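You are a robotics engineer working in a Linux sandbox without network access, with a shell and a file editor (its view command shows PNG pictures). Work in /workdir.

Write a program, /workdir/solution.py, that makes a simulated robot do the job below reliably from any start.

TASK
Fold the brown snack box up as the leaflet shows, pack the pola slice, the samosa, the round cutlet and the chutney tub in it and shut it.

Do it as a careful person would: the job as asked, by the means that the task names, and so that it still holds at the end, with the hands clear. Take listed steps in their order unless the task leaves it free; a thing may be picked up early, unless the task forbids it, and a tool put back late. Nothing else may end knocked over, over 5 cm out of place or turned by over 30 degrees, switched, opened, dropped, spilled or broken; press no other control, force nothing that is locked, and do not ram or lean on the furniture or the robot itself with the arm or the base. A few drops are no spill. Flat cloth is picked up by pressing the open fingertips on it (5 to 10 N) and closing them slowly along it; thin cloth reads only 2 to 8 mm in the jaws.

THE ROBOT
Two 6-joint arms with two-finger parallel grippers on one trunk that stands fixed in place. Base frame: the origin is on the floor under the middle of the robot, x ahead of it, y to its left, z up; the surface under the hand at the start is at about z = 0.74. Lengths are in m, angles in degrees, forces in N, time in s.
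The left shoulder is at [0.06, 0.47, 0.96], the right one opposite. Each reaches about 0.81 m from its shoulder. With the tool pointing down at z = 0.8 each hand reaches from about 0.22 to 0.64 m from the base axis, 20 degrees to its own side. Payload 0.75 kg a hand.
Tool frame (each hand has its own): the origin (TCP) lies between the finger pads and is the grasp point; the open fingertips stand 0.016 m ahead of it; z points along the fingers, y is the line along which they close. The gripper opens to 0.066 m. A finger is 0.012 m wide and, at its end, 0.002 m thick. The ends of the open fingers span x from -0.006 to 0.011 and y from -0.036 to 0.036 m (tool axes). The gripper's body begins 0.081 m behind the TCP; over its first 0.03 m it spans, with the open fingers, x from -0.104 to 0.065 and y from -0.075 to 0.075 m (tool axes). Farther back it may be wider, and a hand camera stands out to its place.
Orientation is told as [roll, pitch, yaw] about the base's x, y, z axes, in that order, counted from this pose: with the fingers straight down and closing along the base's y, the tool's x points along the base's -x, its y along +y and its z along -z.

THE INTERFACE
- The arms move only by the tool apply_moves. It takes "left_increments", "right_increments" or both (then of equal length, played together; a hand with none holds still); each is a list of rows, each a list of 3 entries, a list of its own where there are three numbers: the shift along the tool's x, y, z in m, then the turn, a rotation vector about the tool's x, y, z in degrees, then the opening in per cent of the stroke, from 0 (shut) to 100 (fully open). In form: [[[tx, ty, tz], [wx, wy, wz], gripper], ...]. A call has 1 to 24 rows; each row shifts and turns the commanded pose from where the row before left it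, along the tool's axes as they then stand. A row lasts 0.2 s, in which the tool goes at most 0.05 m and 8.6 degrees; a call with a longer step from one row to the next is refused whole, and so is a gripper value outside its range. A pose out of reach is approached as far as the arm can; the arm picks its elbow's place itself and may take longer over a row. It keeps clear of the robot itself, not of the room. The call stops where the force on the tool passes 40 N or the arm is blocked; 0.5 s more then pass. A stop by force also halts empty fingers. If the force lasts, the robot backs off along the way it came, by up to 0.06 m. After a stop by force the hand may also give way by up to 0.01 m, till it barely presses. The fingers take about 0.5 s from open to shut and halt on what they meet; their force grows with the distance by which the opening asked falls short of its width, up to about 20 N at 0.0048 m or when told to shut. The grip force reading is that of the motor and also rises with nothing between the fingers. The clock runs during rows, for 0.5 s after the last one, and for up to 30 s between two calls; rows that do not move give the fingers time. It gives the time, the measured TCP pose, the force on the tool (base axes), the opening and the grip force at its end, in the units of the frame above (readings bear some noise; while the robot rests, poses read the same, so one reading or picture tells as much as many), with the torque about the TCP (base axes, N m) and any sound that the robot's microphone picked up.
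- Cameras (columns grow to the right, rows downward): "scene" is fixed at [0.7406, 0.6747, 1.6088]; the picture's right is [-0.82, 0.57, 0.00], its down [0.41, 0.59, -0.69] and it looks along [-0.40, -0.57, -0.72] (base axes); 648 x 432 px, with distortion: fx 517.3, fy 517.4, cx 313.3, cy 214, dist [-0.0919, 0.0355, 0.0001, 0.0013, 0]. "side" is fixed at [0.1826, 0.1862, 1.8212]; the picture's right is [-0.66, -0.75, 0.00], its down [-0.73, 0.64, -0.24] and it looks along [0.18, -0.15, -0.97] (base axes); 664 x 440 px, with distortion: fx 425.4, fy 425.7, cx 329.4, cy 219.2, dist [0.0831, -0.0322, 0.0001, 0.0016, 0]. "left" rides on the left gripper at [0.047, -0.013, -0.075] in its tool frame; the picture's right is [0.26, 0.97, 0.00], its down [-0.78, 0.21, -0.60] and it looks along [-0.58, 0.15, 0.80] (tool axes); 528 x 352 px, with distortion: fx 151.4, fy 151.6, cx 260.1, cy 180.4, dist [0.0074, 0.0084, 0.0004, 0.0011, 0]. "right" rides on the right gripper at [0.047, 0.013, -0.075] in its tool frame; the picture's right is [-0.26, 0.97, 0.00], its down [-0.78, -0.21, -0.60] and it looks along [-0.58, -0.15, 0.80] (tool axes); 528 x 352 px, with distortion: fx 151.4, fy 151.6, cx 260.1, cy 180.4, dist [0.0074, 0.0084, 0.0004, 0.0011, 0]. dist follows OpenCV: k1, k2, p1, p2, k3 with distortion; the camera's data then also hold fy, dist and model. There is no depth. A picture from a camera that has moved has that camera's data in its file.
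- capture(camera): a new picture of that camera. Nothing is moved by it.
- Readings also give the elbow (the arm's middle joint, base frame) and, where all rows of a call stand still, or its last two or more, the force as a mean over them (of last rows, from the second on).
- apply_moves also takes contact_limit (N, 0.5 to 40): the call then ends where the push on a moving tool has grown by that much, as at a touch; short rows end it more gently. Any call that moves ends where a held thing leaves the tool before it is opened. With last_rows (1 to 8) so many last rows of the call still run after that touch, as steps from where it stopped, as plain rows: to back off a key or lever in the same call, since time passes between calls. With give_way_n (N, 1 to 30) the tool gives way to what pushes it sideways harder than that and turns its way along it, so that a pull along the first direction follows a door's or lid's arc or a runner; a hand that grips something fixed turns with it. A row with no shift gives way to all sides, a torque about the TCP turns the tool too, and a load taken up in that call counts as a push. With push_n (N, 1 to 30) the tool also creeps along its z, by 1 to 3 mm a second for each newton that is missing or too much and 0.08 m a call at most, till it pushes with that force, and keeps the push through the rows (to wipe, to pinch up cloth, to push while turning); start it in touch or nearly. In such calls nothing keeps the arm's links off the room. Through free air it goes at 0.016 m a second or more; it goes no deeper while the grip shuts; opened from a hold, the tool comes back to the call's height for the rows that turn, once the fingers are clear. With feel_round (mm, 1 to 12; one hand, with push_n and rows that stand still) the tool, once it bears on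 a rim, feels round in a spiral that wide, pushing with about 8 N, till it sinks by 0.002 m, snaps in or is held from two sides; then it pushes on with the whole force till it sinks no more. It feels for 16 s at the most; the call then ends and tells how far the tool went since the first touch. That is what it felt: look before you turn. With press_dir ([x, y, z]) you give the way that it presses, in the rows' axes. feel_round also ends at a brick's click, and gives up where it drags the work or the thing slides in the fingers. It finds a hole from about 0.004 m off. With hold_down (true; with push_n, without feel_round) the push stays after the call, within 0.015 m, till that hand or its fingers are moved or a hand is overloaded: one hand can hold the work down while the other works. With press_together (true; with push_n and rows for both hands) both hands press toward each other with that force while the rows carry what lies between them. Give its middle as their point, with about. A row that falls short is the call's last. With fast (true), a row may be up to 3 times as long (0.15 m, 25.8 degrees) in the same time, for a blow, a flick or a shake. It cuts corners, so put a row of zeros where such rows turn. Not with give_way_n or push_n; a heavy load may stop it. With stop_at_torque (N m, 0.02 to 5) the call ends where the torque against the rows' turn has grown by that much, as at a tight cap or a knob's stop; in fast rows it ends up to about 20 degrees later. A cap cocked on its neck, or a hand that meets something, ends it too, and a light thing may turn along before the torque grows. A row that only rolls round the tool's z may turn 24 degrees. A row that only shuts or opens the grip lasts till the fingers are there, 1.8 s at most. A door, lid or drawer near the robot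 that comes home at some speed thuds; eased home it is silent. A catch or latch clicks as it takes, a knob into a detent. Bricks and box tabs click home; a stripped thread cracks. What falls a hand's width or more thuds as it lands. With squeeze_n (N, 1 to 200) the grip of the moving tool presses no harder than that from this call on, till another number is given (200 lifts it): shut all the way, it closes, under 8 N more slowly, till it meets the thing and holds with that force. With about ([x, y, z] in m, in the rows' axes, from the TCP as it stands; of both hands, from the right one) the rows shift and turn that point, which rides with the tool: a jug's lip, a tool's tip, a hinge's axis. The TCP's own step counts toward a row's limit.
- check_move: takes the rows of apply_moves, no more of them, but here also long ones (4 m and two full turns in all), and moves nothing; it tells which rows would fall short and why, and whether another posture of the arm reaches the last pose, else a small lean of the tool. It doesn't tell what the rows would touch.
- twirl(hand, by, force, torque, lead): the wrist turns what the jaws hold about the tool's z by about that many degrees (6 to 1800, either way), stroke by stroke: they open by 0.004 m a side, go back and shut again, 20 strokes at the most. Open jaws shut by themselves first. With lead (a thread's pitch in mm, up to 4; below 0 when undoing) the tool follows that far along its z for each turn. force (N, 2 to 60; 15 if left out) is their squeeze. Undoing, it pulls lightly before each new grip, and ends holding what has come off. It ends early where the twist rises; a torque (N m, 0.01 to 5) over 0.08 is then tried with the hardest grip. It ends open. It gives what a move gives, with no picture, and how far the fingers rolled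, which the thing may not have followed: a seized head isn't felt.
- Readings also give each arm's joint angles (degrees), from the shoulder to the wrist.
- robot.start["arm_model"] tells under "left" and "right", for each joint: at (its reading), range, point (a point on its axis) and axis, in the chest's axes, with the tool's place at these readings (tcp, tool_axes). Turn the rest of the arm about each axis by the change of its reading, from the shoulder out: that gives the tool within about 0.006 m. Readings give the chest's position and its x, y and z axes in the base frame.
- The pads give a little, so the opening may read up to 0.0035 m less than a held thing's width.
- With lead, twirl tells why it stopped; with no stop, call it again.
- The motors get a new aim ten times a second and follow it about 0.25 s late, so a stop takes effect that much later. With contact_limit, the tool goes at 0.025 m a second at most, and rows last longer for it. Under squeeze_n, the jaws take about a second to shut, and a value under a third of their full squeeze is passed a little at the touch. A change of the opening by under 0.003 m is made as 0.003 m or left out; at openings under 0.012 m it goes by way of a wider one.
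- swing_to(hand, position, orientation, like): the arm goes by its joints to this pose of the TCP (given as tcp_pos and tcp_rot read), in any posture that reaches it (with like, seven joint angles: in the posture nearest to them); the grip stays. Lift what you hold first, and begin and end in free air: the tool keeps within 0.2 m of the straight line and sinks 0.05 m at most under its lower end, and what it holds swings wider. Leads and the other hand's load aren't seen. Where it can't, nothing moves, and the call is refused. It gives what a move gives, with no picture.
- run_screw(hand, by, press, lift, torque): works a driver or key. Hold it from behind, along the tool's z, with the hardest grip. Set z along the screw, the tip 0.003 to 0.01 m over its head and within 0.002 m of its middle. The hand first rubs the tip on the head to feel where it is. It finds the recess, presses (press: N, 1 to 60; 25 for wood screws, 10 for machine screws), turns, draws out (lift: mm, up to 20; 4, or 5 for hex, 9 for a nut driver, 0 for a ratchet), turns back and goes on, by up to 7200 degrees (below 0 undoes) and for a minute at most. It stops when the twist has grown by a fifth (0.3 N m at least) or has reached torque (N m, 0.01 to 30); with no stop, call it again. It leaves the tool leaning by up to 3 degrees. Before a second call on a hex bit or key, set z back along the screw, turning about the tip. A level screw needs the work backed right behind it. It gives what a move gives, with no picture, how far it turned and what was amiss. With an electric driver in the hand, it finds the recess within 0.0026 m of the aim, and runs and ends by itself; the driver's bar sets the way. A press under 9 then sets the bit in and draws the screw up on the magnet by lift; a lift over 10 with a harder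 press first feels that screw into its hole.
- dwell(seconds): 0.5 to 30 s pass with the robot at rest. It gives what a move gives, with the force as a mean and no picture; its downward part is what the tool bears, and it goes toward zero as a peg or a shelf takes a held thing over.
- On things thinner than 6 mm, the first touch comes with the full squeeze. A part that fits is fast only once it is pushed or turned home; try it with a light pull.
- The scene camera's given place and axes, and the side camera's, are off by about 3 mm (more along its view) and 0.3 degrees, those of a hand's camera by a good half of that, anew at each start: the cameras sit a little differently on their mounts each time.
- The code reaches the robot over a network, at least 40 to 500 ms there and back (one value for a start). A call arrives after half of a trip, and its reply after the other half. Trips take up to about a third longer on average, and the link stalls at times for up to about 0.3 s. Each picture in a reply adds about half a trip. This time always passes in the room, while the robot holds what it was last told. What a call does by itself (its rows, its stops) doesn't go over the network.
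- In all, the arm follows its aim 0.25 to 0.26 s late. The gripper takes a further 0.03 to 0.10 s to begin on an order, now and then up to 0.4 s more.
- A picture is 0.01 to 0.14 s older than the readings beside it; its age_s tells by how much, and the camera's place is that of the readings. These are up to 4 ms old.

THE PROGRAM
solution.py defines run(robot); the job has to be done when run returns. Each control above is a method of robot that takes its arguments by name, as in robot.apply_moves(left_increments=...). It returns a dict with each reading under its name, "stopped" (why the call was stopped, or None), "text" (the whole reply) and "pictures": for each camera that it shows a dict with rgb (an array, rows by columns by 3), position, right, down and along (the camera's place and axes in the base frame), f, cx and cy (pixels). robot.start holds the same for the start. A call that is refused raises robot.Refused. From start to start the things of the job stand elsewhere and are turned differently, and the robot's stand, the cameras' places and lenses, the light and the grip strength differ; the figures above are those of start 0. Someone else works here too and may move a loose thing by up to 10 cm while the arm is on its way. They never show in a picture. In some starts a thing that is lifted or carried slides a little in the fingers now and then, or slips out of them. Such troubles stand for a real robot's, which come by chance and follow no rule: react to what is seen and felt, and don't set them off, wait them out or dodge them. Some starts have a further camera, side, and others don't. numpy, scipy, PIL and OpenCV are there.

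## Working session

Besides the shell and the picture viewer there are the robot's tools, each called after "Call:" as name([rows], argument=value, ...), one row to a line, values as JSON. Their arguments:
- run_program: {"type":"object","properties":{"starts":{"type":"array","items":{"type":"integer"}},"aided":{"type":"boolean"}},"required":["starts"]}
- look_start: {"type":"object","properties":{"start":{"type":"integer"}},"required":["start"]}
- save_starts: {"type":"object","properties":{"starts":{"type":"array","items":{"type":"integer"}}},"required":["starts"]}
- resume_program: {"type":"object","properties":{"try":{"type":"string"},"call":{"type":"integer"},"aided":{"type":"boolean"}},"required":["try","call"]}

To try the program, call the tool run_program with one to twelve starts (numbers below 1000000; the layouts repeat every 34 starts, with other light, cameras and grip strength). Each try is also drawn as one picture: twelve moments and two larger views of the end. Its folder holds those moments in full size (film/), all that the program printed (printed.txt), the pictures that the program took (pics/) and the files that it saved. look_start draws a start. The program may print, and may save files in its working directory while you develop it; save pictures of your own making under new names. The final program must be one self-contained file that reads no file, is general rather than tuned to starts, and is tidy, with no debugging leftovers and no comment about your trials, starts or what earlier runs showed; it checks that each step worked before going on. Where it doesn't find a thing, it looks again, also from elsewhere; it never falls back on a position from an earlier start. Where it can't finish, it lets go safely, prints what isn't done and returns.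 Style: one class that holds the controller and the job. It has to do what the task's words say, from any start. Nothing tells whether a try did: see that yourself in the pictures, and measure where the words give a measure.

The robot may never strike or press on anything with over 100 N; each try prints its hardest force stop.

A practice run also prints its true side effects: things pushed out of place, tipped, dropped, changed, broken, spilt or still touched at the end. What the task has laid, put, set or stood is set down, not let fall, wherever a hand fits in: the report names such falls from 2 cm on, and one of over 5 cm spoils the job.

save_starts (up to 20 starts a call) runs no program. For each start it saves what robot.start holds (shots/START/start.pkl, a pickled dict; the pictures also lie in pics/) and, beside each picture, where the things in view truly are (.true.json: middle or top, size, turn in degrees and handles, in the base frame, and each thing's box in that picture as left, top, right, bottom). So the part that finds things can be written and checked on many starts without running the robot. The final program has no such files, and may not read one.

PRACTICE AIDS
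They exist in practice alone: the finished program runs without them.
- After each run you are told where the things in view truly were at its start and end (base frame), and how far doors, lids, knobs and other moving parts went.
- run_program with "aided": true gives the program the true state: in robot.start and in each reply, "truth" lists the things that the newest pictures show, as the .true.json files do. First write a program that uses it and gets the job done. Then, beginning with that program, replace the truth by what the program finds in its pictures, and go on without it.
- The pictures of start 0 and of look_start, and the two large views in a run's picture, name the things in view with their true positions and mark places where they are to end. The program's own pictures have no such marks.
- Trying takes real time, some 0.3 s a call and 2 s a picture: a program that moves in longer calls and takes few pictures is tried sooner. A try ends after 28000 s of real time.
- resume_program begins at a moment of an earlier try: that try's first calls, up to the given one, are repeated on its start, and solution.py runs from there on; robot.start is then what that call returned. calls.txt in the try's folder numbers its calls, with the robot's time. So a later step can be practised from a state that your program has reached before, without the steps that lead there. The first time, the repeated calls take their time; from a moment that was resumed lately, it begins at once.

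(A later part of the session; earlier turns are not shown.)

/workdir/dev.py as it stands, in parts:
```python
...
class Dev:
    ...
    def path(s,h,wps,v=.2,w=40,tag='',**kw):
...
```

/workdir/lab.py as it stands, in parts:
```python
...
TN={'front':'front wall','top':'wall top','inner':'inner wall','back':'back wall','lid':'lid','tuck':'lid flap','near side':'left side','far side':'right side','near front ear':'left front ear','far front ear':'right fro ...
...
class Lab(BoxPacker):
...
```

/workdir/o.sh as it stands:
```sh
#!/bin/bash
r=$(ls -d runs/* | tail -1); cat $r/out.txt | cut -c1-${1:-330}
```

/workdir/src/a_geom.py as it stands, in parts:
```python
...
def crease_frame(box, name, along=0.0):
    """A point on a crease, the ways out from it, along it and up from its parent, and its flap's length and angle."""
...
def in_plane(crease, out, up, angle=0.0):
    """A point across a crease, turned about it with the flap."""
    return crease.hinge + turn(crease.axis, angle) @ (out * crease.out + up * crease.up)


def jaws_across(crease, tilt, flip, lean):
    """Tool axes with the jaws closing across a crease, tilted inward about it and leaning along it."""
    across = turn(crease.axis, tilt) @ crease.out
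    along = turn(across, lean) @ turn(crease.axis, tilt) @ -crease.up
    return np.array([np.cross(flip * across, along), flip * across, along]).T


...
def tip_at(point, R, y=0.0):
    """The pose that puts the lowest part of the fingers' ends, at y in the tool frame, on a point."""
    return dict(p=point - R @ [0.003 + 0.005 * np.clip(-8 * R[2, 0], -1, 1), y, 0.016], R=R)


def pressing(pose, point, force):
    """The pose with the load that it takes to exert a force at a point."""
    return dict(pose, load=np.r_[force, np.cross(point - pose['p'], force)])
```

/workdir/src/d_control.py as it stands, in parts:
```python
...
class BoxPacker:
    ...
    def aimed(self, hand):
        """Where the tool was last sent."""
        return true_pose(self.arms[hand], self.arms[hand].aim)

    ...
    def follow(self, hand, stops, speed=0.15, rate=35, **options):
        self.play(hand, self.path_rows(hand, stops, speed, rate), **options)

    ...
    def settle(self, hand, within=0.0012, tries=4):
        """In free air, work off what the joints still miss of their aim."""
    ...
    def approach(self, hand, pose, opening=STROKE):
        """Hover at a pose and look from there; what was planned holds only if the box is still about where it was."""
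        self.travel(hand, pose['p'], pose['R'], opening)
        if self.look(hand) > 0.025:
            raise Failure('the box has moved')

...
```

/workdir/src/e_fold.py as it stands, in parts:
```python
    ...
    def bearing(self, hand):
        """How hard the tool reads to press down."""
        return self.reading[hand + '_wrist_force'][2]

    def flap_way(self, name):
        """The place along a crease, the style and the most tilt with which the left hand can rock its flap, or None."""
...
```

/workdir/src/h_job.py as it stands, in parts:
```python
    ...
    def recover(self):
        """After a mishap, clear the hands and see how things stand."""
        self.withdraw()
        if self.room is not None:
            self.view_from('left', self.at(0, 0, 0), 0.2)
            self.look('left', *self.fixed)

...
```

```bash
cd /workdir; grep -E "touch|pinch|rock" runs/069_start17/out.txt | head -15 | cut -c1-130; echo; grep -E "touch|pinch|rock" runs/069_start0/out.txt | head -21 | cut -c1-130; sed -n '/locking/,$p' runs/069_start0/out.txt | sed -n '6,45p' | sed -E 's/ (ns|fs|nfe|ffe|nbe|fbe)=[-0-9./!]*//g' | cut -c1-150
```

```text
 34 touch 0.0 (1, 0) 42 31 l 120,-3,16 e 0,0,-1 F 1,-4,17 o 51.1 T=394,122,32
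 35 pinch l 120,-3,16 e 0,0,-1 F 0,-2,27 o 50.7 
 36 rock l 96,-3,26 e -7,0,-6 F 2,-7,17 o 33.7 T=394,123,32
 50 touch 0.0 (1, 0) 42 29 l 121,-5,17 e 1,-2,0 F 0,3,19 o 51.1 
 51 pinch l 121,-5,17 e 1,-2,-1 F 1,0,29 o 50.8 
 52 rock l 97,-5,27 e -7,-2,-6 F 0,-6,17 o 33.5 T=395,124,32
 62 touch 0.0 (1, 0) 42 31 l 121,-5,17 e 0,-2,-1 F 0,1,17 o 50.7 T=394,124,32
 63 pinch l 120,-5,17 e 0,-2,-1 F 0,1,29 o 50.3 
 64 rock l 96,-4,27 e -7,-1,-6 F 0,-8,18 o 33.3 T=394,125,32
 74 touch 0.0 (1, 0) 42 30 l 120,-4,17 e 0,-1,-1 F -2,3,18 o 51.0 T=394,125,32
 75 pinch l 120,-4,16 e 0,-1,-1 F 1,-4,31 o 50.7 
 76 rock l 96,-4,27 e -7,-1,-6 F 1,-7,18 o 34.2 
 86 touch 0.0 (1, 0) 42 30 l 120,-4,17 e 0,-1,-1 F 0,1,18 o 51.1 T=393,126,32
 87 pinch l 120,-4,16 e 0,-1,-1 F 0,-1,30 o 50.7 
 88 rock l 96,-4,27 e -7,-1,-6 F 1,-8,17 o 33.7 

 34 touch 0.0 (1, 0) 42 33 l 120,-4,13 e 0,-1,-5 F 1,-3,15 o 49.1 T=387,130,21
 35 pinch l 120,-4,13 e 0,-1,-5 F 0,-1,26 o 48.4 
 36 rock l 96,-2,23 e -7,1,-9 F 3,-8,16 o 32.8 T=384,131,22
 47 touch 0.0 (1, 0) 42 32 l 121,-3,13 e 1,0,-4 F 1,-2,16 o 51.9 T=383,132,22
 48 pinch l 121,-3,13 e 1,0,-4 F 1,-4,27 o 51.9 
 49 rock l 97,-2,23 e -7,1,-10 F 1,-8,16 o 32.4 fs=2 T=383,133,23
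 59 touch 0.0 (1, 0) 42 32 l 121,-4,13 e 1,-1,-4 F 0,-2,16 o 51.9 T=383,134,23
 60 pinch l 121,-4,13 e 1,-1,-4 F 1,-3,28 o 51.5 
 61 rock l 101,1,25 e -3,4,-8 F 2,-4,20 o 36.7 fs=6 T=378,136,24
 75 touch 0.0 (1, 0) 42 32 l 121,-3,14 e 1,0,-4 F 1,-2,16 o 49.1 T=378,136,24
 76 pinch l 121,-3,14 e 1,0,-4 F 2,-3,26 o 48.8 
 77 rock l 101,0,28 e -1,3,-4 F 3,-5,20 o 43.7 fs=49 T=374,137,25
 87 touch 0.0 (1, 0) 42 25 l 118,-3,14 e -1,0,-4 F -2,0,7 o 47.6 T=375,137,25
105 touch 0.0 (1, 0) 42 25 l 119,-3,14 e 0,0,-4 F 0,1,7 o 46.4 T=373,137,25
106 pinch l 118,-4,14 e -1,-1,-4 F 0,0,20 o 43.3 
107 rock l 98,-1,27 e -2,2,-3 F 1,-1,18 o 37.1 fs=69 T=370,138,26
165 touch 0.0 (-1, 0) 42 35 l -120,-2,15 e 0,1,-2 F 0,0,13 o 50.3 T=399,255,0
166 pinch l -120,-2,15 e 0,1,-2 F 2,0,28 o 49.1 
167 rock l -104,-1,28 e -1,2,-4 F -4,0,24 o 45.2 ns=44
178 touch 0.0 (-1, 0) 42 21 l -120,-2,16 e -2,1,-2 F 0,-1,11 o 46.8 T=398,255,0
179 pinch l -120,-2,16 e -2,1,-2 F -1,0,21 o 45.2 T=398,255,-1
357 FIT 342 0.78 d -1,1 0.4 
359 hold l -1,48,17 e -1,1,-1 F 0,-3,21 o 40.2 T=376,80,0
364 FIT 70 0.65 d -1,-2 0.7 
365 grip (-1, 0) r 3,-172,39 e 0,-1,-1 F -3,-4,3 o 2.0 inner=65
366 lift 0.33 r 4,-153,68 e 1,-1,0 F -4,-7,-3 o 2.0 front=28 inner=54
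367 lift 0.67 r 4,-130,86 e 1,-3,0 F -5,-12,3 o 2.3 front=53 top=0 inner=40
368 lift 1.00 r 4,-105,96 e 1,-2,5 F -4,-11,7 o 3.1 front=81 top=-2 inner=19
370 off r 5,-140,127 e 2,-2,-1 F -1,0,-2 o 65.9 front=41 top=0 inner=49
373 FIT 318 0.77 d -1,0 0.6 front=41/41 inner=50/49
376 FIT 93 0.84 d 0,2 0.2 
381 around (-1, 0) r 5,-129,57 e 2,1,1 F 3,3,-2 o 65.9 
382 clamp r 3,-145,46 e 0,2,1 F 5,7,0 o 3.5 front=46 inner=17
383 lower 0.33 r 3,-145,45 e 0,3,5 F -5,-4,6 o 5.5 front=41 top=9 inner=32
384 lower 0.67 r 3,-146,40 e 0,1,7 F -6,-8,9 o 7.4 front=30 top=14 inner=55
385 lower 1.00 r 3,-149,29 e 0,-4,4 F -8,-12,7 o 5.9 front=13 top=32 inner=66
387 off r 1,-160,101 e -2,-1,-1 F 0,1,-1 o 65.9 front=24 top=15 inner=47
390 FIT 308 0.79 d -1,1 0.5 front=27/24 top=49/15! inner=6/47!
393 FIT 75 0.65 d 0,2 -0.0 top=49/15! inner=6/47!
397 roll (70, 0.036, 0, 0.066, 2, 0) r 8,-86,53 e 5,-3,2 F -4,-10,2 o 65.9 front=72
398 roll (91, 0.036, -10, 0.066, 4, 0) r 5,-74,55 e 2,-1,-4 F 6,2,-2 o 65.9 front=90
399 roll (91, 0.038, -30, 0.066, 4, 0) r 5,-83,65 e 2,-1,-5 F 6,0,-3 o 65.9 
400 roll (91, 0.038, -30, 0.046, 4, 0) r 6,-94,61 e 3,-4,-4 F 4,-3,0 o 52.6 front=80 top=8 inner=69 T=377,81,1
401 roll (91, 0.036, -15, 0.042, 4, 2) r 6,-91,55 e 3,-5,-3 F -4,-13,3 o 47.2 front=78 top=11 inner=85 T=377,81,0
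402 roll (91, 0.034, 0, 0.036, 4, 3) r 6,-86,50 e 3,-2,-2 F -2,-11,2 o 44.9 front=83 inner=95
403 roll (91, 0.026, 0, 0.03, 4, 3) r 6,-87,43 e 3,1,0 F 5,2,8 o 42.9 top=15 inner=100
404 roll (91, 0.018, 0, 0.026, 3, 1) r 6,-87,40 e 3,3,5 F 3,1,10 o 41.7 inner=103
405 roll (91, 0.018, 0, 0.016, 3, 2) r 6,-87,40 e 3,7,5 F 9,12,0 o 41.7 
406 roll (91, 0.018, 0, 0.011, 2, 3) r 6,-88,40 e 3,9,5 F 7,11,0 o 41.3 front=82
407 shut r 5,-88,40 e 2,9,5 F 6,8,0 o 41.3 T=376,80,0
408 drag 12 r 5,-89,40 e 2,8,4 F 5,10,3 o 41.3 front=80 top=16
409 drag 20 r 5,-90,38 e 2,7,3 F 10,16,7 o 41.0 top=17 inner=105
410 drag 27 r -1,-92,28 e -4,5,-8 F 6,14,7 o 36.3 front=82 top=19 inner=112 T=374,77,-1
411 drag 33 r -2,-93,24 e -5,4,-11 F 4,11,9 o 34.3 front=84 top=15 inner=119 T=373,76,-1
412 drag 39 r -5,-95,18 e -8,2,-18 F 5,11,13 o 30.0 front=87 top=18 inner=124 T=371,74,-1
   !! 414 apply_moves stopped in row 12 (right hand): the force on the tool passed its limit at 40 N (the readin []
414 TROUBLE the right arm was stopped l -9,38,22 e 0,0,0 F -1,1,3 o 40.2 front=85 top=17 inner=119 back=4 T=367,70,-4 tilt=4
426 FIT 379 0.81 d -1,0 -0.4 front=44/48 top=45/15! inner=45/71!
430 FIT 315 0.73 d -1,1 -0.3 top=45/15! inner=45/71!
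432 hold l 0,48,17 e 0,1,-1 F -2,2,26 o 40.6 front=48 top=15 inner=71 back=0 T=366,103,0 tilt=0
435 FIT 88 0.77 d -1,1 -0.5 top=44/15! inner=45/71!
```

```bash
cd /workdir && cat > solution.py <<'E'
import sys; sys.path.insert(0,'/workdir')
from lab import *
def run(robot):
    s=Lab(robot,'069_start17',25); hand='left'; name='far side'
    acc=Lab.accept; Lab.accept=BoxPacker.accept
    def fs(): return s.spy.T[TN[name]]['now']
    for t0,rate,sq,press in ((-3,8,15,30),(-3,16,15,30),(-3,32,15,30),(-5,16,15,30),(-7,16,15,30),(-5,32,15,30),(-5,16,200,30),(-1,16,15,30),(-5,16,10,22)):
        along,style,most=s.flap_way(name); crease=crease_frame(s.box,name,along)
        s.approach(hand,tip_at(in_plane(crease,.0185,.066),jaws_across(crease,0,*style)))
        (flip,lean),crease=style,crease_frame(s.box,name,along); edge=.0475
        def pose(tilt,opening,force,inner=-.002,outward=0.):
            point=in_plane(crease,inner,CARD/2+max(0,np.radians(-3.4-tilt)*opening))
            return pressing(tip_at(point,jaws_across(crease,tilt,flip,lean),-flip*opening/2),point+outward*crease.out,-force*Z)
        def st():
            r=s.reading; return f"F{r['left_wrist_force'][2]:.0f} M{np.dot(r['left_ft_torque'],crease.axis):.2f} o{r['left_opening']*1e3:.1f} g{r['left_grasp_force']:.0f} a{fs():.1f}"
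        wide=edge+.012; start=pose(t0,wide,0,-.007)
        try:
            s.follow(hand,[dict(start,p=start['p']+.006*Z,opening=wide)],speed=.08); s.settle(hand); out=[st()]
            s.follow(hand,[start,dict(pose(t0,wide,7,-.007,.02),rows=2),dict(opening=edge+.002,rows=3),dict(load=pose(t0,edge,press-12,-.003,.006)['load'],rows=2)],speed=.03); out.append(st())
            force=press+np.clip(press-12-s.bearing(hand),-14,8)
            s.follow(hand,[dict(load=pose(t0,edge,force,-.003,.006)['load'],rows=2),dict(opening=edge-.012,rows=3)],squeeze_n=sq); out.append(st())
            w=s.reading['left_opening']+.002
            s.follow(hand,[pose(t,w,force+1) for t in np.linspace(t0,8,max(1,int(round((8-t0)/rate/.2)))+1)[1:]],rate=41); out.append(st())
            s.follow(hand,[dict(rows=8)]); out.append(f'a{fs():.1f}')
            s.follow(hand,[dict(opening=STROKE,rows=2),dict(load=np.zeros(6)),dict(p=s.aimed(hand)[0]+.03*Z)],squeeze_n=200); out.append(f'a{fs():.1f}')
        except Failure as f: out.append(str(f)); s.recover()
        print((t0,rate,sq,press),' | '.join(out))
E
```

```text
(no output)
```

Call:
resume_program(try="runs/069_start17", call=25, aided=true)

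```text
start 17: the program ran to its end; ended at 218 s after 94 calls; force stops 0; side effects: none; picture: runs/070_start17/film.png
truly, at the start (base frame, m): brown snack box middle [0.393, 0.122, 0.741], turned 32.0 degrees; pola slice middle [0.539, -0.193, 0.761], turned -101.0 degrees; brown snack box inside top [0.392, 0.124, 0.743], turned 32.0 degrees; samosa middle [0.458, -0.177, 0.759], turned -101.0 degrees; round cutlet middle [0.375, -0.16, 0.759], turned 79.0 degrees; chutney tub middle [0.294, -0.144, 0.761], turned -101.0 degrees; small white board middle [0.416, -0.169, 0.745], turned -101.0 degrees; brown snack box left front ear middle [0.358, -0.05, 0.741], turned to -0.0 degrees (shut 90.0, open 0.0); brown snack box left side middle [0.291, 0.058, 0.741], turned to 0.0 degrees (shut 90.0, open 0.0); brown snack box back wall middle [0.327, 0.229, 0.741], turned to -0.0 degrees (shut 90.0, open 0.0); brown snack box left back ear middle [0.225, 0.165, 0.741], turned to 0.0 degrees (shut 90.0, open 0.0); brown snack box inner wall middle [0.488, -0.031, 0.741], turned to 0.0 degrees (shut 90.0, open 0.0); brown snack box wall top middle [0.474, -0.008, 0.741], turned to -0.0 degrees (shut 90.0, open 0.0); brown snack box front wall middle [0.46, 0.015, 0.741], turned to -0.0 degrees (shut 90.0, open 0.0); brown snack box right side middle [0.496, 0.186, 0.741], turned to 0.0 degrees (shut 90.0, open 0.0); brown snack box right back ear middle [0.429, 0.292, 0.741], turned to 0.0 degrees (shut 90.0, open 0.0)
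truly, at the end (base frame, m): brown snack box middle [0.33, 0.108, 0.741], turned 35.0 degrees; pola slice middle [0.539, -0.194, 0.761], turned -100.0 degrees; brown snack box inside top [0.329, 0.11, 0.743], turned 35.0 degrees; samosa middle [0.457, -0.18, 0.759], turned -100.0 degrees; round cutlet middle [0.374, -0.165, 0.759], turned 80.0 degrees; chutney tub middle [0.293, -0.149, 0.761], turned -100.0 degrees; brown snack box right side middle [0.428, 0.178, 0.742], turned to 0.0 degrees (shut 90.0, open 0.0); brown snack box right front ear middle [0.502, 0.075, 0.742], turned to 1.0 degrees (shut 90.0, open 0.0); brown snack box front wall middle [0.403, 0.006, 0.742], turned to 0.4 degrees (shut 90.0, open 0.0); brown snack box back wall middle [0.257, 0.211, 0.742], turned to 0.0 degrees (shut 90.0, open 0.0); brown snack box wall top middle [0.419, -0.016, 0.742], turned to 0.1 degrees (shut 90.0, open 0.0); brown snack box inner wall middle [0.434, -0.038, 0.742], turned to 0.1 degrees (shut 90.0, open 0.0); brown snack box left side middle [0.231, 0.038, 0.742], turned to 0.0 degrees (shut 90.0, open 0.0); brown snack box right lid wing middle [0.275, 0.376, 0.742], turned to 0.1 degrees (shut 90.0, open 0.0); brown snack box left front ear middle [0.306, -0.065, 0.742], turned to 0.3 degrees (shut 90.0, open 0.0); brown snack box left back ear middle [0.159, 0.14, 0.742], turned to 0.3 degrees (shut 90.0, open 0.0)
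truly, parts that move: brown snack box left front ear turns from 90 (shut) to 0 (open) degrees: -0 at the start, -0 to 0.3 on the way, 0.3 at the end; brown snack box left side turns from 90 (shut) to 0 (open) degrees: 0 at the start, 0 to 0 on the way, 0 at the end; brown snack box back wall turns from 90 (shut) to 0 (open) degrees: -0 at the start, -0 to 0.1 on the way, 0 at the end; brown snack box left back ear turns from 90 (shut) to 0 (open) degrees: 0 at the start, 0 to 0.3 on the way, 0.3 at the end; brown snack box inner wall turns from 90 (shut) to 0 (open) degrees: 0 at the start, 0 to 0.1 on the way, 0.1 at the end; brown snack box wall top turns from 90 (shut) to 0 (open) degrees: -0 at the start, -0 to 0.1 on the way, 0.1 at the end; brown snack box front wall turns from 90 (shut) to 0 (open) degrees: -0 at the start, -0 to 0.5 on the way, 0.4 at the end; brown snack box right side turns from 90 (shut) to 0 (open) degrees: 0 at the start, 0 to 11.7 on the way, 0 at the end
```

```bash
cd /workdir && ./o.sh 220 | head -30; cat $(ls -d runs/* | tail -1)/printed.txt | tail -3
```

```text
(-3, 8, 15, 30) F1 M-0.02 o60.1 g0 a0.0 | F18 M-0.45 o51.1 g4 a0.0 | F28 M-0.76 o50.7 g16 a0.1 | F19 M-0.69 o50.3 g14 a11.6 | a11.6 | a0.1
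(-3, 16, 15, 30) F1 M0.04 o60.1 g0 a0.1 | F21 M-0.64 o51.9 g7 a0.1 | F31 M-0.95 o51.8 g13 a0.1 | F18 M-0.75 o51.2 g15 a11.5 | a11.5 | a0.1
(-3, 32, 15, 30) F0 M0.03 o60.1 g0 a0.1 | F17 M-0.37 o50.7 g3 a0.0 | F30 M-0.77 o50.3 g16 a0.1 | F19 M-0.71 o49.8 g15 a11.4 | a11.7 | a0.1
(-5, 16, 15, 30) F1 M0.03 o59.8 g0 a0.1 | F18 M0.34 o49.6 g0 a0.1 | F24 M0.12 o38.1 g8 a-0.0 | F17 M-0.27 o34.4 g0 a0.0 | a0.0 | a0.0
(-7, 16, 15, 30) F2 M0.00 o60.1 g0 a0.0 | F16 M0.35 o49.6 g0 a0.0 | F23 M0.39 o34.9 g0 a0.0 | F19 M-0.28 o33.5 g0 a-0.0 | a-0.0 | a0.0
(-5, 32, 15, 30) F-3 M-0.02 o60.1 g0 a0.0 | F15 M0.40 o49.8 g0 a0.0 | F27 M-0.08 o41.0 g15 a0.0 | F16 M-0.26 o35.6 g0 a0.0 | a0.0 | a0.0
(-5, 16, 200, 30) F-2 M0.06 o60.1 g0 a0.0 | F19 M0.41 o49.6 g0 a0.0 | F25 M-0.04 o37.8 g8 a-0.0 | F18 M-0.28 o34.6 g0 a0.0 | a0.0 | a0.0
(-1, 16, 15, 30) F-2 M-0.04 o59.5 g0 a0.0 | F18 M-0.47 o51.4 g6 a0.2 | F26 M-0.72 o51.2 g12 a0.2 | F16 M-0.34 o35.0 g0 a0.2 | a0.2 | a0.3
(-5, 16, 10, 22) F2 M-0.01 o60.1 g0 a0.3 | F8 M0.17 o49.8 g0 a0.3 | F22 M-0.09 o37.9 g8 a-0.0 | F14 M-0.20 o34.7 g0 a0.0 | a0.0 | a0.0
```

```bash
cd /workdir; wc -l src/*.py lab.py; cat solution.py; cat src/a_geom.py
```

```text
   236 src/a_geom.py
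   376 src/b_vision.py
   113 src/c_arm.py
   425 src/d_control.py
   272 src/e_fold.py
   134 src/f_lid.py
   157 src/g_pack.py
   100 src/h_job.py
    83 lab.py
  1896 total
import sys; sys.path.insert(0,'/workdir')
from lab import *
def run(robot):
    s=Lab(robot,'069_start17',25); hand='left'; name='far side'
    acc=Lab.accept; Lab.accept=BoxPacker.accept
    def fs(): return s.spy.T[TN[name]]['now']
    for t0,rate,sq,press in ((-3,8,15,30),(-3,16,15,30),(-3,32,15,30),(-5,16,15,30),(-7,16,15,30),(-5,32,15,30),(-5,16,200,30),(-1,16,15,30),(-5,16,10,22)):
        along,style,most=s.flap_way(name); crease=crease_frame(s.box,name,along)
        s.approach(hand,tip_at(in_plane(crease,.0185,.066),jaws_across(crease,0,*style)))
        (flip,lean),crease=style,crease_frame(s.box,name,along); edge=.0475
        def pose(tilt,opening,force,inner=-.002,outward=0.):
            point=in_plane(crease,inner,CARD/2+max(0,np.radians(-3.4-tilt)*opening))
            return pressing(tip_at(point,jaws_across(crease,tilt,flip,lean),-flip*opening/2),point+outward*crease.out,-force*Z)
        def st():
            r=s.reading; return f"F{r['left_wrist_force'][2]:.0f} M{np.dot(r['left_ft_torque'],crease.axis):.2f} o{r['left_opening']*1e3:.1f} g{r['left_grasp_force']:.0f} a{fs():.1f}"
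        wide=edge+.012; start=pose(t0,wide,0,-.007)
        try:
            s.follow(hand,[dict(start,p=start['p']+.006*Z,opening=wide)],speed=.08); s.settle(hand); out=[st()]
            s.follow(hand,[start,dict(pose(t0,wide,7,-.007,.02),rows=2),dict(opening=edge+.002,rows=3),dict(load=pose(t0,edge,press-12,-.003,.006)['load'],rows=2)],speed=.03); out.append(st())
            force=press+np.clip(press-12-s.bearing(hand),-14,8)
            s.follow(hand,[dict(load=pose(t0,edge,force,-.003,.006)['load'],rows=2),dict(opening=edge-.012,rows=3)],squeeze_n=sq); out.append(st())
            w=s.reading['left_opening']+.002
            s.follow(hand,[pose(t,w,force+1) for t in np.linspace(t0,8,max(1,int(round((8-t0)/rate/.2)))+1)[1:]],rate=41); out.append(st())
            s.follow(hand,[dict(rows=8)]); out.append(f'a{fs():.1f}')
            s.follow(hand,[dict(opening=STROKE,rows=2),dict(load=np.zeros(6)),dict(p=s.aimed(hand)[0]+.03*Z)],squeeze_n=200); out.append(f'a{fs():.1f}')
        except Failure as f: out.append(str(f)); s.recover()
        print((t0,rate,sq,press),' | '.join(out))
import functools
from types import SimpleNamespace

import cv2
import numpy as np
from scipy.spatial import ConvexHull
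from scipy.spatial.transform import Rotation

X, Y, Z = np.eye(3)
TABLE = 0.74            # height of the table top
CARD = 0.003            # thickness of the card
STROKE = 0.066          # widest opening of a gripper
DOWN = np.diag([-1.0, 1.0, -1.0])


# ---------------------------------------------------------------- geometry

def unit(v):
    v = np.asarray(v, float)
    return v / np.maximum(np.linalg.norm(v, axis=-1, keepdims=True), 1e-12)


def spin(vector):
    """Rotation matrix of a rotation vector in radians."""
    return Rotation.from_rotvec(vector).as_matrix()


def turn(axis, degrees):
    return spin(unit(axis) * np.radians(degrees))


def rotvec(matrix):
    return Rotation.from_matrix(matrix).as_rotvec()


def from_rpy(angles):
    return Rotation.from_euler('xyz', angles, degrees=True).as_matrix() @ DOWN


def _panels():
    """The blank's panels: parent, a point of the crease, the way out from it, outline (flat, mm)."""
    def mirrored(half):
        return half + [(-x, y) for x, y in reversed(half)]

    table = {
        'base': (None, (0, 0), (0, 1), mirrored([(96.5, -101.5), (96.5, 101.5)])),
        'front': ('base', (0, -101.5), (0, -1), mirrored([(96.5, -149.5), (96.5, -101.5)])),
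        'top': ('front', (0, -149.5), (0, -1), mirrored([(93.5, -156), (93.5, -149.5)])),
        'inner': ('top', (0, -156), (0, -1), mirrored([(90.5, -202.5), (93.5, -156)])),
        'back': ('base', (0, 101.5), (0, 1), mirrored([(96.5, 101.5), (96.5, 149.5)])),
        'lid': ('back', (0, 149.5), (0, 1), mirrored([(92, 149.5), (92, 343.5)])),
        'tuck': ('lid', (0, 343.5), (0, 1), mirrored([(85.5, 343.5), (75.5, 383.5)])),
    }
    for s, tag in ((-1, 'near'), (1, 'far')):
        for name, parent, crease, out, outline in (
                ('side', 'base', (96.5, 0), (1, 0), [(96.5, -98.5), (144, -98.5), (144, 98.5), (96.5, 98.5)]),
                ('front ear', tag + ' side', (120, -98.5), (0, -1),
                 [(99.5, -157.5), (133, -157.5), (142, -137), (142, -98.5), (99.5, -98.5)]),
                ('back ear', tag + ' side', (120, 98.5), (0, 1),
                 [(99.5, 98.5), (142, 98.5), (142, 135), (132, 154.5), (99.5, 154.5)]),
                ('wing', 'lid', (92, 250), (1, 0),
                 [(92, 156.5), (101, 159.5), (110, 167), (121, 181), (131.5, 200), (131.5, 320.5), (92, 336.5)])):
            points = [(s * x, y) for x, y in outline][::s]
            table[f'{tag} {name}'] = (parent, (s * crease[0], crease[1]), (s * out[0], out[1]), points)

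    def lift(points):
        points = np.array(points, float)
        return np.concatenate([points, np.zeros(points.shape[:-1] + (1,))], -1)

    return {name: dict(parent=parent, crease=lift(crease) / 1000, out=lift(out), axis=np.cross(lift(out), Z),
                       outline=lift(outline) / 1000)
            for name, (parent, crease, out, outline) in table.items()}


PANELS = _panels()
NAMES = list(PANELS)
CREASES = NAMES[1:]
BOX_SIZE = 6 + len(CREASES)


def _chain(name):
    return [] if name == 'base' else _chain(PANELS[name]['parent']) + [name]


MOVED_BY = np.array([[crease in _chain(name) for crease in CREASES] for name in NAMES])


def panel_frames(box):
    """Rotation and shift that take each panel from the flat blank to its place in the base frame."""
    frames = {'base': (box['R'], box['p'])}
    for name in CREASES:
        panel = PANELS[name]
        R, t = frames[panel['parent']]
        fold = turn(panel['axis'], box[name])
        frames[name] = (R @ fold, t + R @ (panel['crease'] - fold @ panel['crease']))
    return frames


def flat_box(x, y, yaw):
    return dict({name: 0.0 for name in CREASES}, p=np.array([x, y, TABLE + CARD / 2]), R=turn(Z, yaw))


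def moved_box(box, change):
    moved = dict(box, p=box['p'] + change[:3], R=spin(change[3:6]) @ box['R'])
    moved.update({name: box[name] + np.degrees(angle) for name, angle in zip(CREASES, change[6:])})
    return moved


def yaw_of(R):
    return np.degrees(np.arctan2(R[1, 0], R[0, 0]))


def _rim_samples(step=0.006):
    """Points along all panel edges and slots: panel, place, outward normal, panel joined there (or -1)."""
    rows = []

    def along(index, a, b, joined):
        length = np.linalg.norm(b - a)
        count = max(1, int(length / step))
        for t in (np.arange(count) + 0.5) / count:
            point = a + t * (b - a)
            normal = np.cross(unit(b - a), Z)
            rows.append((index, point, normal, joined(point + 0.001 * normal)))

    def neighbour(point):
        for index, name in enumerate(NAMES):
            if cv2.pointPolygonTest(PANELS[name]['outline'][:, :2].astype('f') * 1000,
                                    tuple(point[:2] * 1000), False) > 0:
                return index
        return -1

    for index, name in enumerate(NAMES):
        outline = PANELS[name]['outline']
        for a, b in zip(outline, np.roll(outline, -1, 0)):
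            along(index, a, b, neighbour)
    for s in (-1, 1):
        slot = np.array([[-18, -2.2, 0], [-18, 2.2, 0], [18, 2.2, 0], [18, -2.2, 0]]) / 1000 + [s * 0.053, -0.095, 0]
        for a, b in zip(slot, np.roll(slot, -1, 0)):
            along(0, a, b, lambda point: -2)
    index, point, normal, joined = (np.array(column) for column in zip(*rows))
    tab = (index == NAMES.index('inner')) & (normal[:, 1] < -0.9) & (abs(abs(point[:, 0]) - 0.0525) < 0.017)
    point[tab, 1] -= 0.003
    return index, point, normal, joined


RIM_PANEL, RIM_POINT, RIM_NORMAL, RIM_JOINED = _rim_samples()


def card_points(box):
    """Points along the edges of all panels and half way in from them, in the base frame."""
    points = []
    for name, (R, t) in panel_frames(box).items():
        rim = RIM_POINT[RIM_PANEL == NAMES.index(name)]
        points.append(np.r_[rim, (rim[::2] + rim.mean(0)) / 2] @ R.T + t)
    return np.concatenate(points)


FINGER = np.array([(x, y, z) for xs, ys, z in (((-2, 8), (0, 2), 16), ((-15, 25), (5, 26), -40),
                                               ((-17, 31), (6, 29), -55), ((-10, 24), (7, 29), -66))
                   for x in xs for y in ys]) / 1000


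def finger_points(side, opening):
    """Corners of one finger in the tool frame."""
    return (FINGER + [0, opening / 2, 0]) * [1, side, 1]


HAND = np.array([(x, y, z) for z in (-0.081, -0.111)
                 for x, y in ((-0.104, -0.03), (-0.104, 0.03), (0.065, -0.04), (0.065, 0.04),
                              (-0.02, -0.075), (-0.02, 0.075), (0.03, -0.075), (0.03, 0.075))])
FINGER_FACES = ConvexHull(FINGER).equations
HAND_FACES = ConvexHull(np.r_[HAND, HAND * [0.7, 1, 1] - 0.06 * Z]).equations


def hand_gap(pose, opening, points):
    """About how far the nearest of these points is from the fingers and the gripper's body."""
    local = (points - pose['p']) @ pose['R']
    folded = np.c_[local[:, 0], abs(local[:, 1]) - opening / 2, local[:, 2]]
    return min((where @ faces[:, :3].T + faces[:, 3]).max(1).min()
               for where, faces in ((folded, FINGER_FACES), (local, HAND_FACES)))


def crease_frame(box, name, along=0.0):
    """A point on a crease, the ways out from it, along it and up from its parent, and its flap's length and angle."""
    panel = PANELS[name]
    R, t = panel_frames(box)[panel['parent']]
    return SimpleNamespace(hinge=t + R @ (panel['crease'] + along * panel['axis']), out=R @ panel['out'],
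                           axis=R @ panel['axis'], up=R[:, 2], angle=box[name],
                           length=((panel['outline'] - panel['crease']) @ panel['out']).max())


def in_plane(crease, out, up, angle=0.0):
    """A point across a crease, turned about it with the flap."""
    return crease.hinge + turn(crease.axis, angle) @ (out * crease.out + up * crease.up)


def jaws_across(crease, tilt, flip, lean):
    """Tool axes with the jaws closing across a crease, tilted inward about it and leaning along it."""
    across = turn(crease.axis, tilt) @ crease.out
    along = turn(across, lean) @ turn(crease.axis, tilt) @ -crease.up
    return np.array([np.cross(flip * across, along), flip * across, along]).T


def curl_plan(length, angle, most, goal):
    """How far inside a crease one fingertip stands, and the flap's angle, tool's tilt and opening that curl it."""
    def edge(fold):
        return (length - 0.5j * CARD) * np.exp(1j * np.radians(fold))

    inset = min(STROKE - 0.005 - edge(angle).real, 0.045)
    foot = -inset + 0.5j * CARD
    overlap, way = (edge(angle) - foot).imag + 0.002, []
    for fold in np.linspace(angle, goal, 2 + int((goal - angle) / 6)):
        span = edge(fold) - foot
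        tilt = np.degrees(np.angle(span) - np.arcsin(min(overlap / abs(span), 1)))
        tilt = min(most, max(tilt, np.interp(fold, [min(angle, 55), 110], [-2, most])))
        jaw = np.exp(1j * np.radians(tilt))
        width = (span / jaw).real - 0.09 * (span / jaw).imag
        if fold - tilt > 85:
            face = np.exp(1j * np.radians(fold - 90))
            width = (CARD / 2 - (foot / face).real) / (jaw / face).real
            if way and ((span / jaw).real < 0.005 or abs(foot + width * jaw) < 0.012):
                break
        way.append((fold, tilt, width))
    return inset, np.array(way)


def tip_at(point, R, y=0.0):
    """The pose that puts the lowest part of the fingers' ends, at y in the tool frame, on a point."""
    return dict(p=point - R @ [0.003 + 0.005 * np.clip(-8 * R[2, 0], -1, 1), y, 0.016], R=R)


def pressing(pose, point, force):
    """The pose with the load that it takes to exert a force at a point."""
    return dict(pose, load=np.r_[force, np.cross(point - pose['p'], force)])
```

```bash
cd /workdir; cat src/c_arm.py; cat lab.py
```

```text
# ---------------------------------------------------------------- arms

HANDS = ('left', 'right')
JOINTS = [0, 1, 3, 4, 5, 6]
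STIFFNESS = np.array([60.0, 280, 220, 42, 100, 10])             # N m per radian
LAG = np.radians([0.22, 0.72, 0.45, 0.2, 0.2, 0.36])            # by which friction keeps a joint behind
PLATFORM = (0.195, 0.88)                                        # front edge and top of the robot's stand
ARM_DOUBT = np.r_[[0.02, 0.02, 0.02, 0.04, 0.04, 0.04], [0.004] * 3, [0.012] * 3, [0.0018] * 3, [0.003] * 3]


def make_arm(start, hand):
    """An arm's model, and its state: what was commanded, aimed at and read."""
    model, chest = start['arm_model'][hand], np.array(start['chest position'])
    u, _, v = np.linalg.svd(np.array(model['tool_axes']).T)
    position, R = np.array(start[hand + '_tcp_pos']), from_rpy(start[hand + '_tcp_rot'])
    camera, axes = camera_pose(start['pictures'][hand])
    return SimpleNamespace(
        at=np.radians(model['at'])[JOINTS], limits=np.radians(model['range'])[JOINTS],
        points=np.array(model['point'])[JOINTS] + chest, axes=unit(np.array(model['axis'])[JOINTS]),
        tcp=np.array(model['tcp']) + chest, R=u @ v, mount=(R.T @ (camera - position), axes @ R),
        error=np.zeros(len(ARM_DOUBT)), command=(position, R), q=np.radians(start[hand + '_joint angles'])[JOINTS],
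        aim=None, adrift=True, heading=np.zeros(6), trim=np.zeros(6), load=np.zeros(6), opening=STROKE,
        laden=False)


def forward(arm, q):
    """Tool position and rotation, Jacobian and joint places of the arm as its motors tell it."""
    R, t, axes, points = np.eye(3), np.zeros(3), [], []
    for axis, point, step in zip(arm.axes, arm.points, spin(arm.axes * (q - arm.at)[:, None])):
        axes.append(R @ axis)
        points.append(R @ point + t)
        R, t = R @ step, t + R @ (point - step @ point)
    p, axes, points = R @ arm.tcp + t, np.array(axes), np.array(points)
    return p, R @ arm.R, np.vstack([np.cross(axes, p - points).T, axes.T]), points


def inverse(arm, p, R, q):
    """Joint angles near q for a pose as the motors tell it, and by how much they miss it."""
    for _ in range(40):
        here, facing, J, _ = forward(arm, q)
        miss = np.r_[p - here, 0.2 * rotvec(R @ facing.T)]
        if np.linalg.norm(miss) < 2e-5:
            break
        J[3:] *= 0.2
        step = J.T @ np.linalg.solve(J @ J.T + 1e-5 * np.eye(6), miss)
        q = np.clip(q + step * min(1, 0.4 / abs(step).max()), *arm.limits.T)
    return q, np.linalg.norm(miss)


def true_pose(arm, q):
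    """Where the tool really is at these joint readings."""
    p, R, _, _ = forward(arm, q + arm.error[:6])
    lean = spin(arm.error[9:12])
    return arm.points[1] + arm.error[6:9] + lean @ (p - arm.points[1]), lean @ R


def joints_for(arm, p, R, q):
    """The joint readings near q at which the tool really is at this pose, and by how much they miss it."""
    lean = spin(arm.error[9:12])
    q, miss = inverse(arm, arm.points[1] + lean.T @ (p - arm.points[1] - arm.error[6:9]), lean.T @ R, q + arm.error[:6])
    return q - arm.error[:6], miss


def allowed(arm, q, p, R, bend):
    """Whether the joints are in range, elbow and wrist are bent, and the hand is clear of stand and table."""
    margin = np.degrees(np.minimum(q - arm.limits[:, 0], arm.limits[:, 1] - q))
    hand = p + HAND @ R.T
    return (margin.min() > 5 and np.degrees(q[2]) > bend and abs(q[3]) < 2 and np.degrees(q[4]) > 9
            and hand[:, 2].min() > TABLE + 0.02 and not ((hand[:, 0] < PLATFORM[0]) & (hand[:, 2] < PLATFORM[1])).any())


def posture(arm, p, R, bend=22):
    """Joint readings for a pose with the elbow up, or None where it is out of reach or meets the robot."""
    wrist = p - 0.2 * R[:, 2] - arm.points[1]
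    seed = np.array([arm.axes[0, 2] * np.arctan2(wrist[1], wrist[0]), 0.5, 1.2, 0, 1.5, 0])
    _, facing, J, _ = forward(arm, seed)
    seed[5] = np.arctan2(np.cross(facing[:, 1], R[:, 1]) @ J[3:, 5], facing[:, 1] @ R[:, 1])
    q, miss = joints_for(arm, p, R, seed)
    return q if miss < 0.001 and allowed(arm, q, p, R, bend) else None


def track(arm, poses, bend=22):
    """Joint readings along straight lines through poses, or None where the arm cannot follow them."""
    joints = [posture(arm, poses[0]['p'], poses[0]['R'], bend)]
    if joints[0] is None:
        return None
    for first, second in zip(poses, poses[1:]):
        shift, twist = second['p'] - first['p'], rotvec(second['R'] @ first['R'].T)
        count = int(max(np.linalg.norm(shift) / 0.05, np.linalg.norm(twist) / 0.16)) + 1
        for t in np.arange(1, count + 1) / count:
            p, R = first['p'] + t * shift, spin(t * twist) @ first['R']
            q, miss = joints_for(arm, p, R, joints[-1])
            if miss > 0.001 or abs(q - joints[-1]).max() > 0.7 or not allowed(arm, q, p, R, bend):
                return None
            joints.append(q)
    return np.array(joints)


def give(arm, q, load):
    """How far the joints yield to their own weight and to a force and torque that the tool exerts."""
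    _, R, J, points = forward(arm, q)
    centres = np.array([(points[1] + points[2]) / 2, (points[2] + points[3]) / 2, points[4],
                        points[4] + R @ [-0.02, 0, 0.11]])
    weights = np.outer([0.45, 0.4, 0.25, 0.42], -9.8 * Z)
    sag = [np.cross(centres[first:] - points[j], weights[first:]).sum(0) @ J[3:, j]
           for j, first in enumerate((0, 0, 1, 2, 3, 3))]
    return (sag - J.T @ load) / STIFFNESS


def cross_matrix(v):
    return np.cross(np.eye(3), v)


import os,sys,pickle,glob,time,traceback
exec(compile(''.join(open(f).read() for f in sorted(glob.glob('/workdir/src/[a-y]_*.py'))),'ALL','exec'))
np.set_printoptions(precision=4,suppress=True,linewidth=220)
TN={'front':'front wall','top':'wall top','inner':'inner wall','back':'back wall','lid':'lid','tuck':'lid flap','near side':'left side','far side':'right side','near front ear':'left front ear','far front ear':'right front ear','near back ear':'left back ear','far back ear':'right back ear','near wing':'left lid wing','far wing':'right lid wing'}
def I(v): return ','.join(str(int(round(x))) for x in v)
def short(k): return ''.join(w[0] for w in k.split()) if ' ' in k else k
def draw(view,box,scale=1):
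    im=cv2.resize(view['rgb'].clip(0,255).astype('u1')[...,::-1],None,fx=scale,fy=scale,interpolation=cv2.INTER_CUBIC)
    r=visible_rims(view,panel_frames(box))
    if len(r['index']):
        off,cl=find_edges(view,r,3)
        for p,b,o,c in zip(r['pixel'],r['bare'],off,cl):
            col=((0,255,0) if b else (255,255,0)) if c>.3 and abs(o)<1.6 else (0,0,255)
            cv2.circle(im,tuple(np.round(((p+.5)*scale-.5)*16).astype(int)),int(14*scale**.5),col,-1,cv2.LINE_AA,4)
    cs,_=cv2.findContours(cv2.resize(view['hidden'],None,fx=scale,fy=scale).astype('u1'),0,2); cv2.drawContours(im,cs,-1,(255,0,255),1)
    return im
class Spy:
    def __init__(s,robot):
        s.r=robot; s.start=robot.start; s.Refused=robot.Refused; s.T={}; s.n=0; s.up(robot.start); s.pics=[]
    def up(s,r):
        for t in r.get('truth') or []: s.T[t['name'].replace('brown snack box','').strip()]=t
    def __getattr__(s,k):
        def f(**kw):
            r=getattr(s.r,k)(**kw); s.up(r); s.n+=1
            if k=='capture': s.pics.append((kw['camera'],r['pictures'][kw['camera']]))
            if r.get('stopped') or 'out of reach' in r['text']: print('   !!',s.n,k,str(r.get('stopped'))[:90],[l[20:260] for l in r['text'].split('\n') if 'reach' in l])
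            snd=[l for l in r['text'].split('\n') if 'heard' in l]
            if snd: print('   ~~',s.n,snd)
            return r
        return f
class Lab(BoxPacker):
    def __init__(s,robot,run=None,n=0):
        sys.stdout=open('out.txt','w',buffering=1); s.spy=s.robot=Spy(robot); s.k=0; s.done=0; s.last={}; s.t0=time.time()
        if run: s.load(run,n)
        else: super().__init__(s.spy)
    def tbox(s,box=None):
        T=s.spy.T; b=dict(box or s.box or flat_box(0,0,0))
        if '' in T: b['p']=np.array(T['']['centre'][:2]+[.7415]); b['R']=turn(Z,T['']['yaw'])
        for k,n in TN.items():
            if n in T: b[k]=T[n]['now']
        return b
    def ang(s):
        T=s.spy.T
        if '' not in T: return ''
        b=T['']; now={short(k):T[n]['now'] for k,n in TN.items() if n in T}; now['T']=np.array(b['centre'][:2]+[b['yaw']/1e3])*1e3; now['tilt']=b['tilt']
        ch=[k for k in now if np.max(abs(now[k]-s.last.get(k,0)))>.9]; s.last.update({k:now[k] for k in ch})
        return ' '.join(f"{k}={I(np.atleast_1d(now[k]))}" for k in ch)
    def trace(s,h,tag=''):
        if s.box is None: return print(tag)
        r=s.reading; p,R=s.pose(h); a,A=s.aimed(h); Rb=s.box['R']
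        print(f"{s.spy.n:3d} {tag} {h[0]}",I(Rb.T@(p-s.at(0,0,0))*1e3),'e',I(Rb.T@(p-a)*1e3),'F',I(Rb.T@r[h+'_wrist_force']),'o',round(r[h+'_opening']*1e3,1),s.ang())
        if 'TROUBLE' in tag and 'stopped' not in tag: print('   ',' < '.join(f.name for f in traceback.extract_tb(sys.exc_info()[2])[::-1][:4]))
    show=trace
    def check(s,fit):
        if fit.share<.6: print(f'   weak {fit.found:.0f} {fit.share:.2f} views {len(fit.views)}'); [cv2.imwrite(f'weak{s.spy.n:04d}_{i}.jpg',draw(v,fit.box,1.5)) for i,v in enumerate(fit.views)]
    def accept(s,fit):
        old=s.box or fit.box; super().accept(fit); b=s.box; t=s.tbox()
        bad=(np.linalg.norm((b['p']-t['p'])[:2])>.0045 or any(abs(b[k]-t[k])>6 for k in s.unsure) or fit.share<.55) and '' in s.spy.T
        print(f"{s.spy.n:3d} {'BADFIT' if bad else 'FIT'} {fit.found:.0f} {fit.share:.2f} d",I((b['p']-t['p'])[:2]*1e3),round(yaw_of(b['R'])-yaw_of(t['R']),1),' '.join(f"{short(k)}={b[k]:.0f}/{t[k]:.0f}"+'!'*int(abs(b[k]-t[k])>5) for k in CREASES if k in s.unsure or (abs(b[k]-t[k])>6 and '' in s.spy.T) or abs(b[k]-old[k])>4))
        for i,v in enumerate(fit.views): cv2.imwrite(f'fit{s.spy.n:04d}_{i}.jpg',draw(v,b,1.5))
    def look(s,*c,**k):
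        st=s.state(); s.spy.pics=[]
        try: return super().look(*c,**k)
        finally: pickle.dump((st,{k:v for k,v in s.reading.items() if k!='pictures'},c,s.spy.pics,s.tbox()),open(f'look{s.spy.n:04d}.pkl','wb'))
    def state(s):
        d={k:v for k,v in s.__dict__.items() if k not in('robot','spy','reading','room','t0')}
        if s.room is not None: d['room_']=[c.cell_contents for c in s.room.__closure__]
        return pickle.dumps(dict(d,TT=s.spy.T))
    def setstate(s,b):
        s.__dict__.update(pickle.loads(b)); s.room=None
        if hasattr(s,'room_'):
            low,room,step=s.room_; s.room=lambda points: sample(room,(points[...,:2]-low)/step)
    def dump(s):
        open(f'state{s.spy.n}.pkl','wb').write(s.state()); print('dump',s.spy.n,'step',s.done,f'real {time.time()-s.t0:.0f}s')
    def load(s,run,n):
        s.setstate(open(glob.glob(f'/workdir/runs/{run}*/state{n}.pkl')[0],'rb').read()); s.spy.T=s.TT; s.spy.up(s.spy.start); c=s.clicks; s.note(s.spy.start); s.clicks=c; s.spy.n=n
    def go(s,upto=99,tries=3):
        steps=s.steps()
        while s.done<min(upto,len(steps)):
            print('==',steps[s.done][0])
            if s.attempt(steps[s.done][1],tries): print('GAVE UP'); break
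            s.done+=1; s.dump()
        if s.done==len(steps): s.withdraw(); print('DONE')
```

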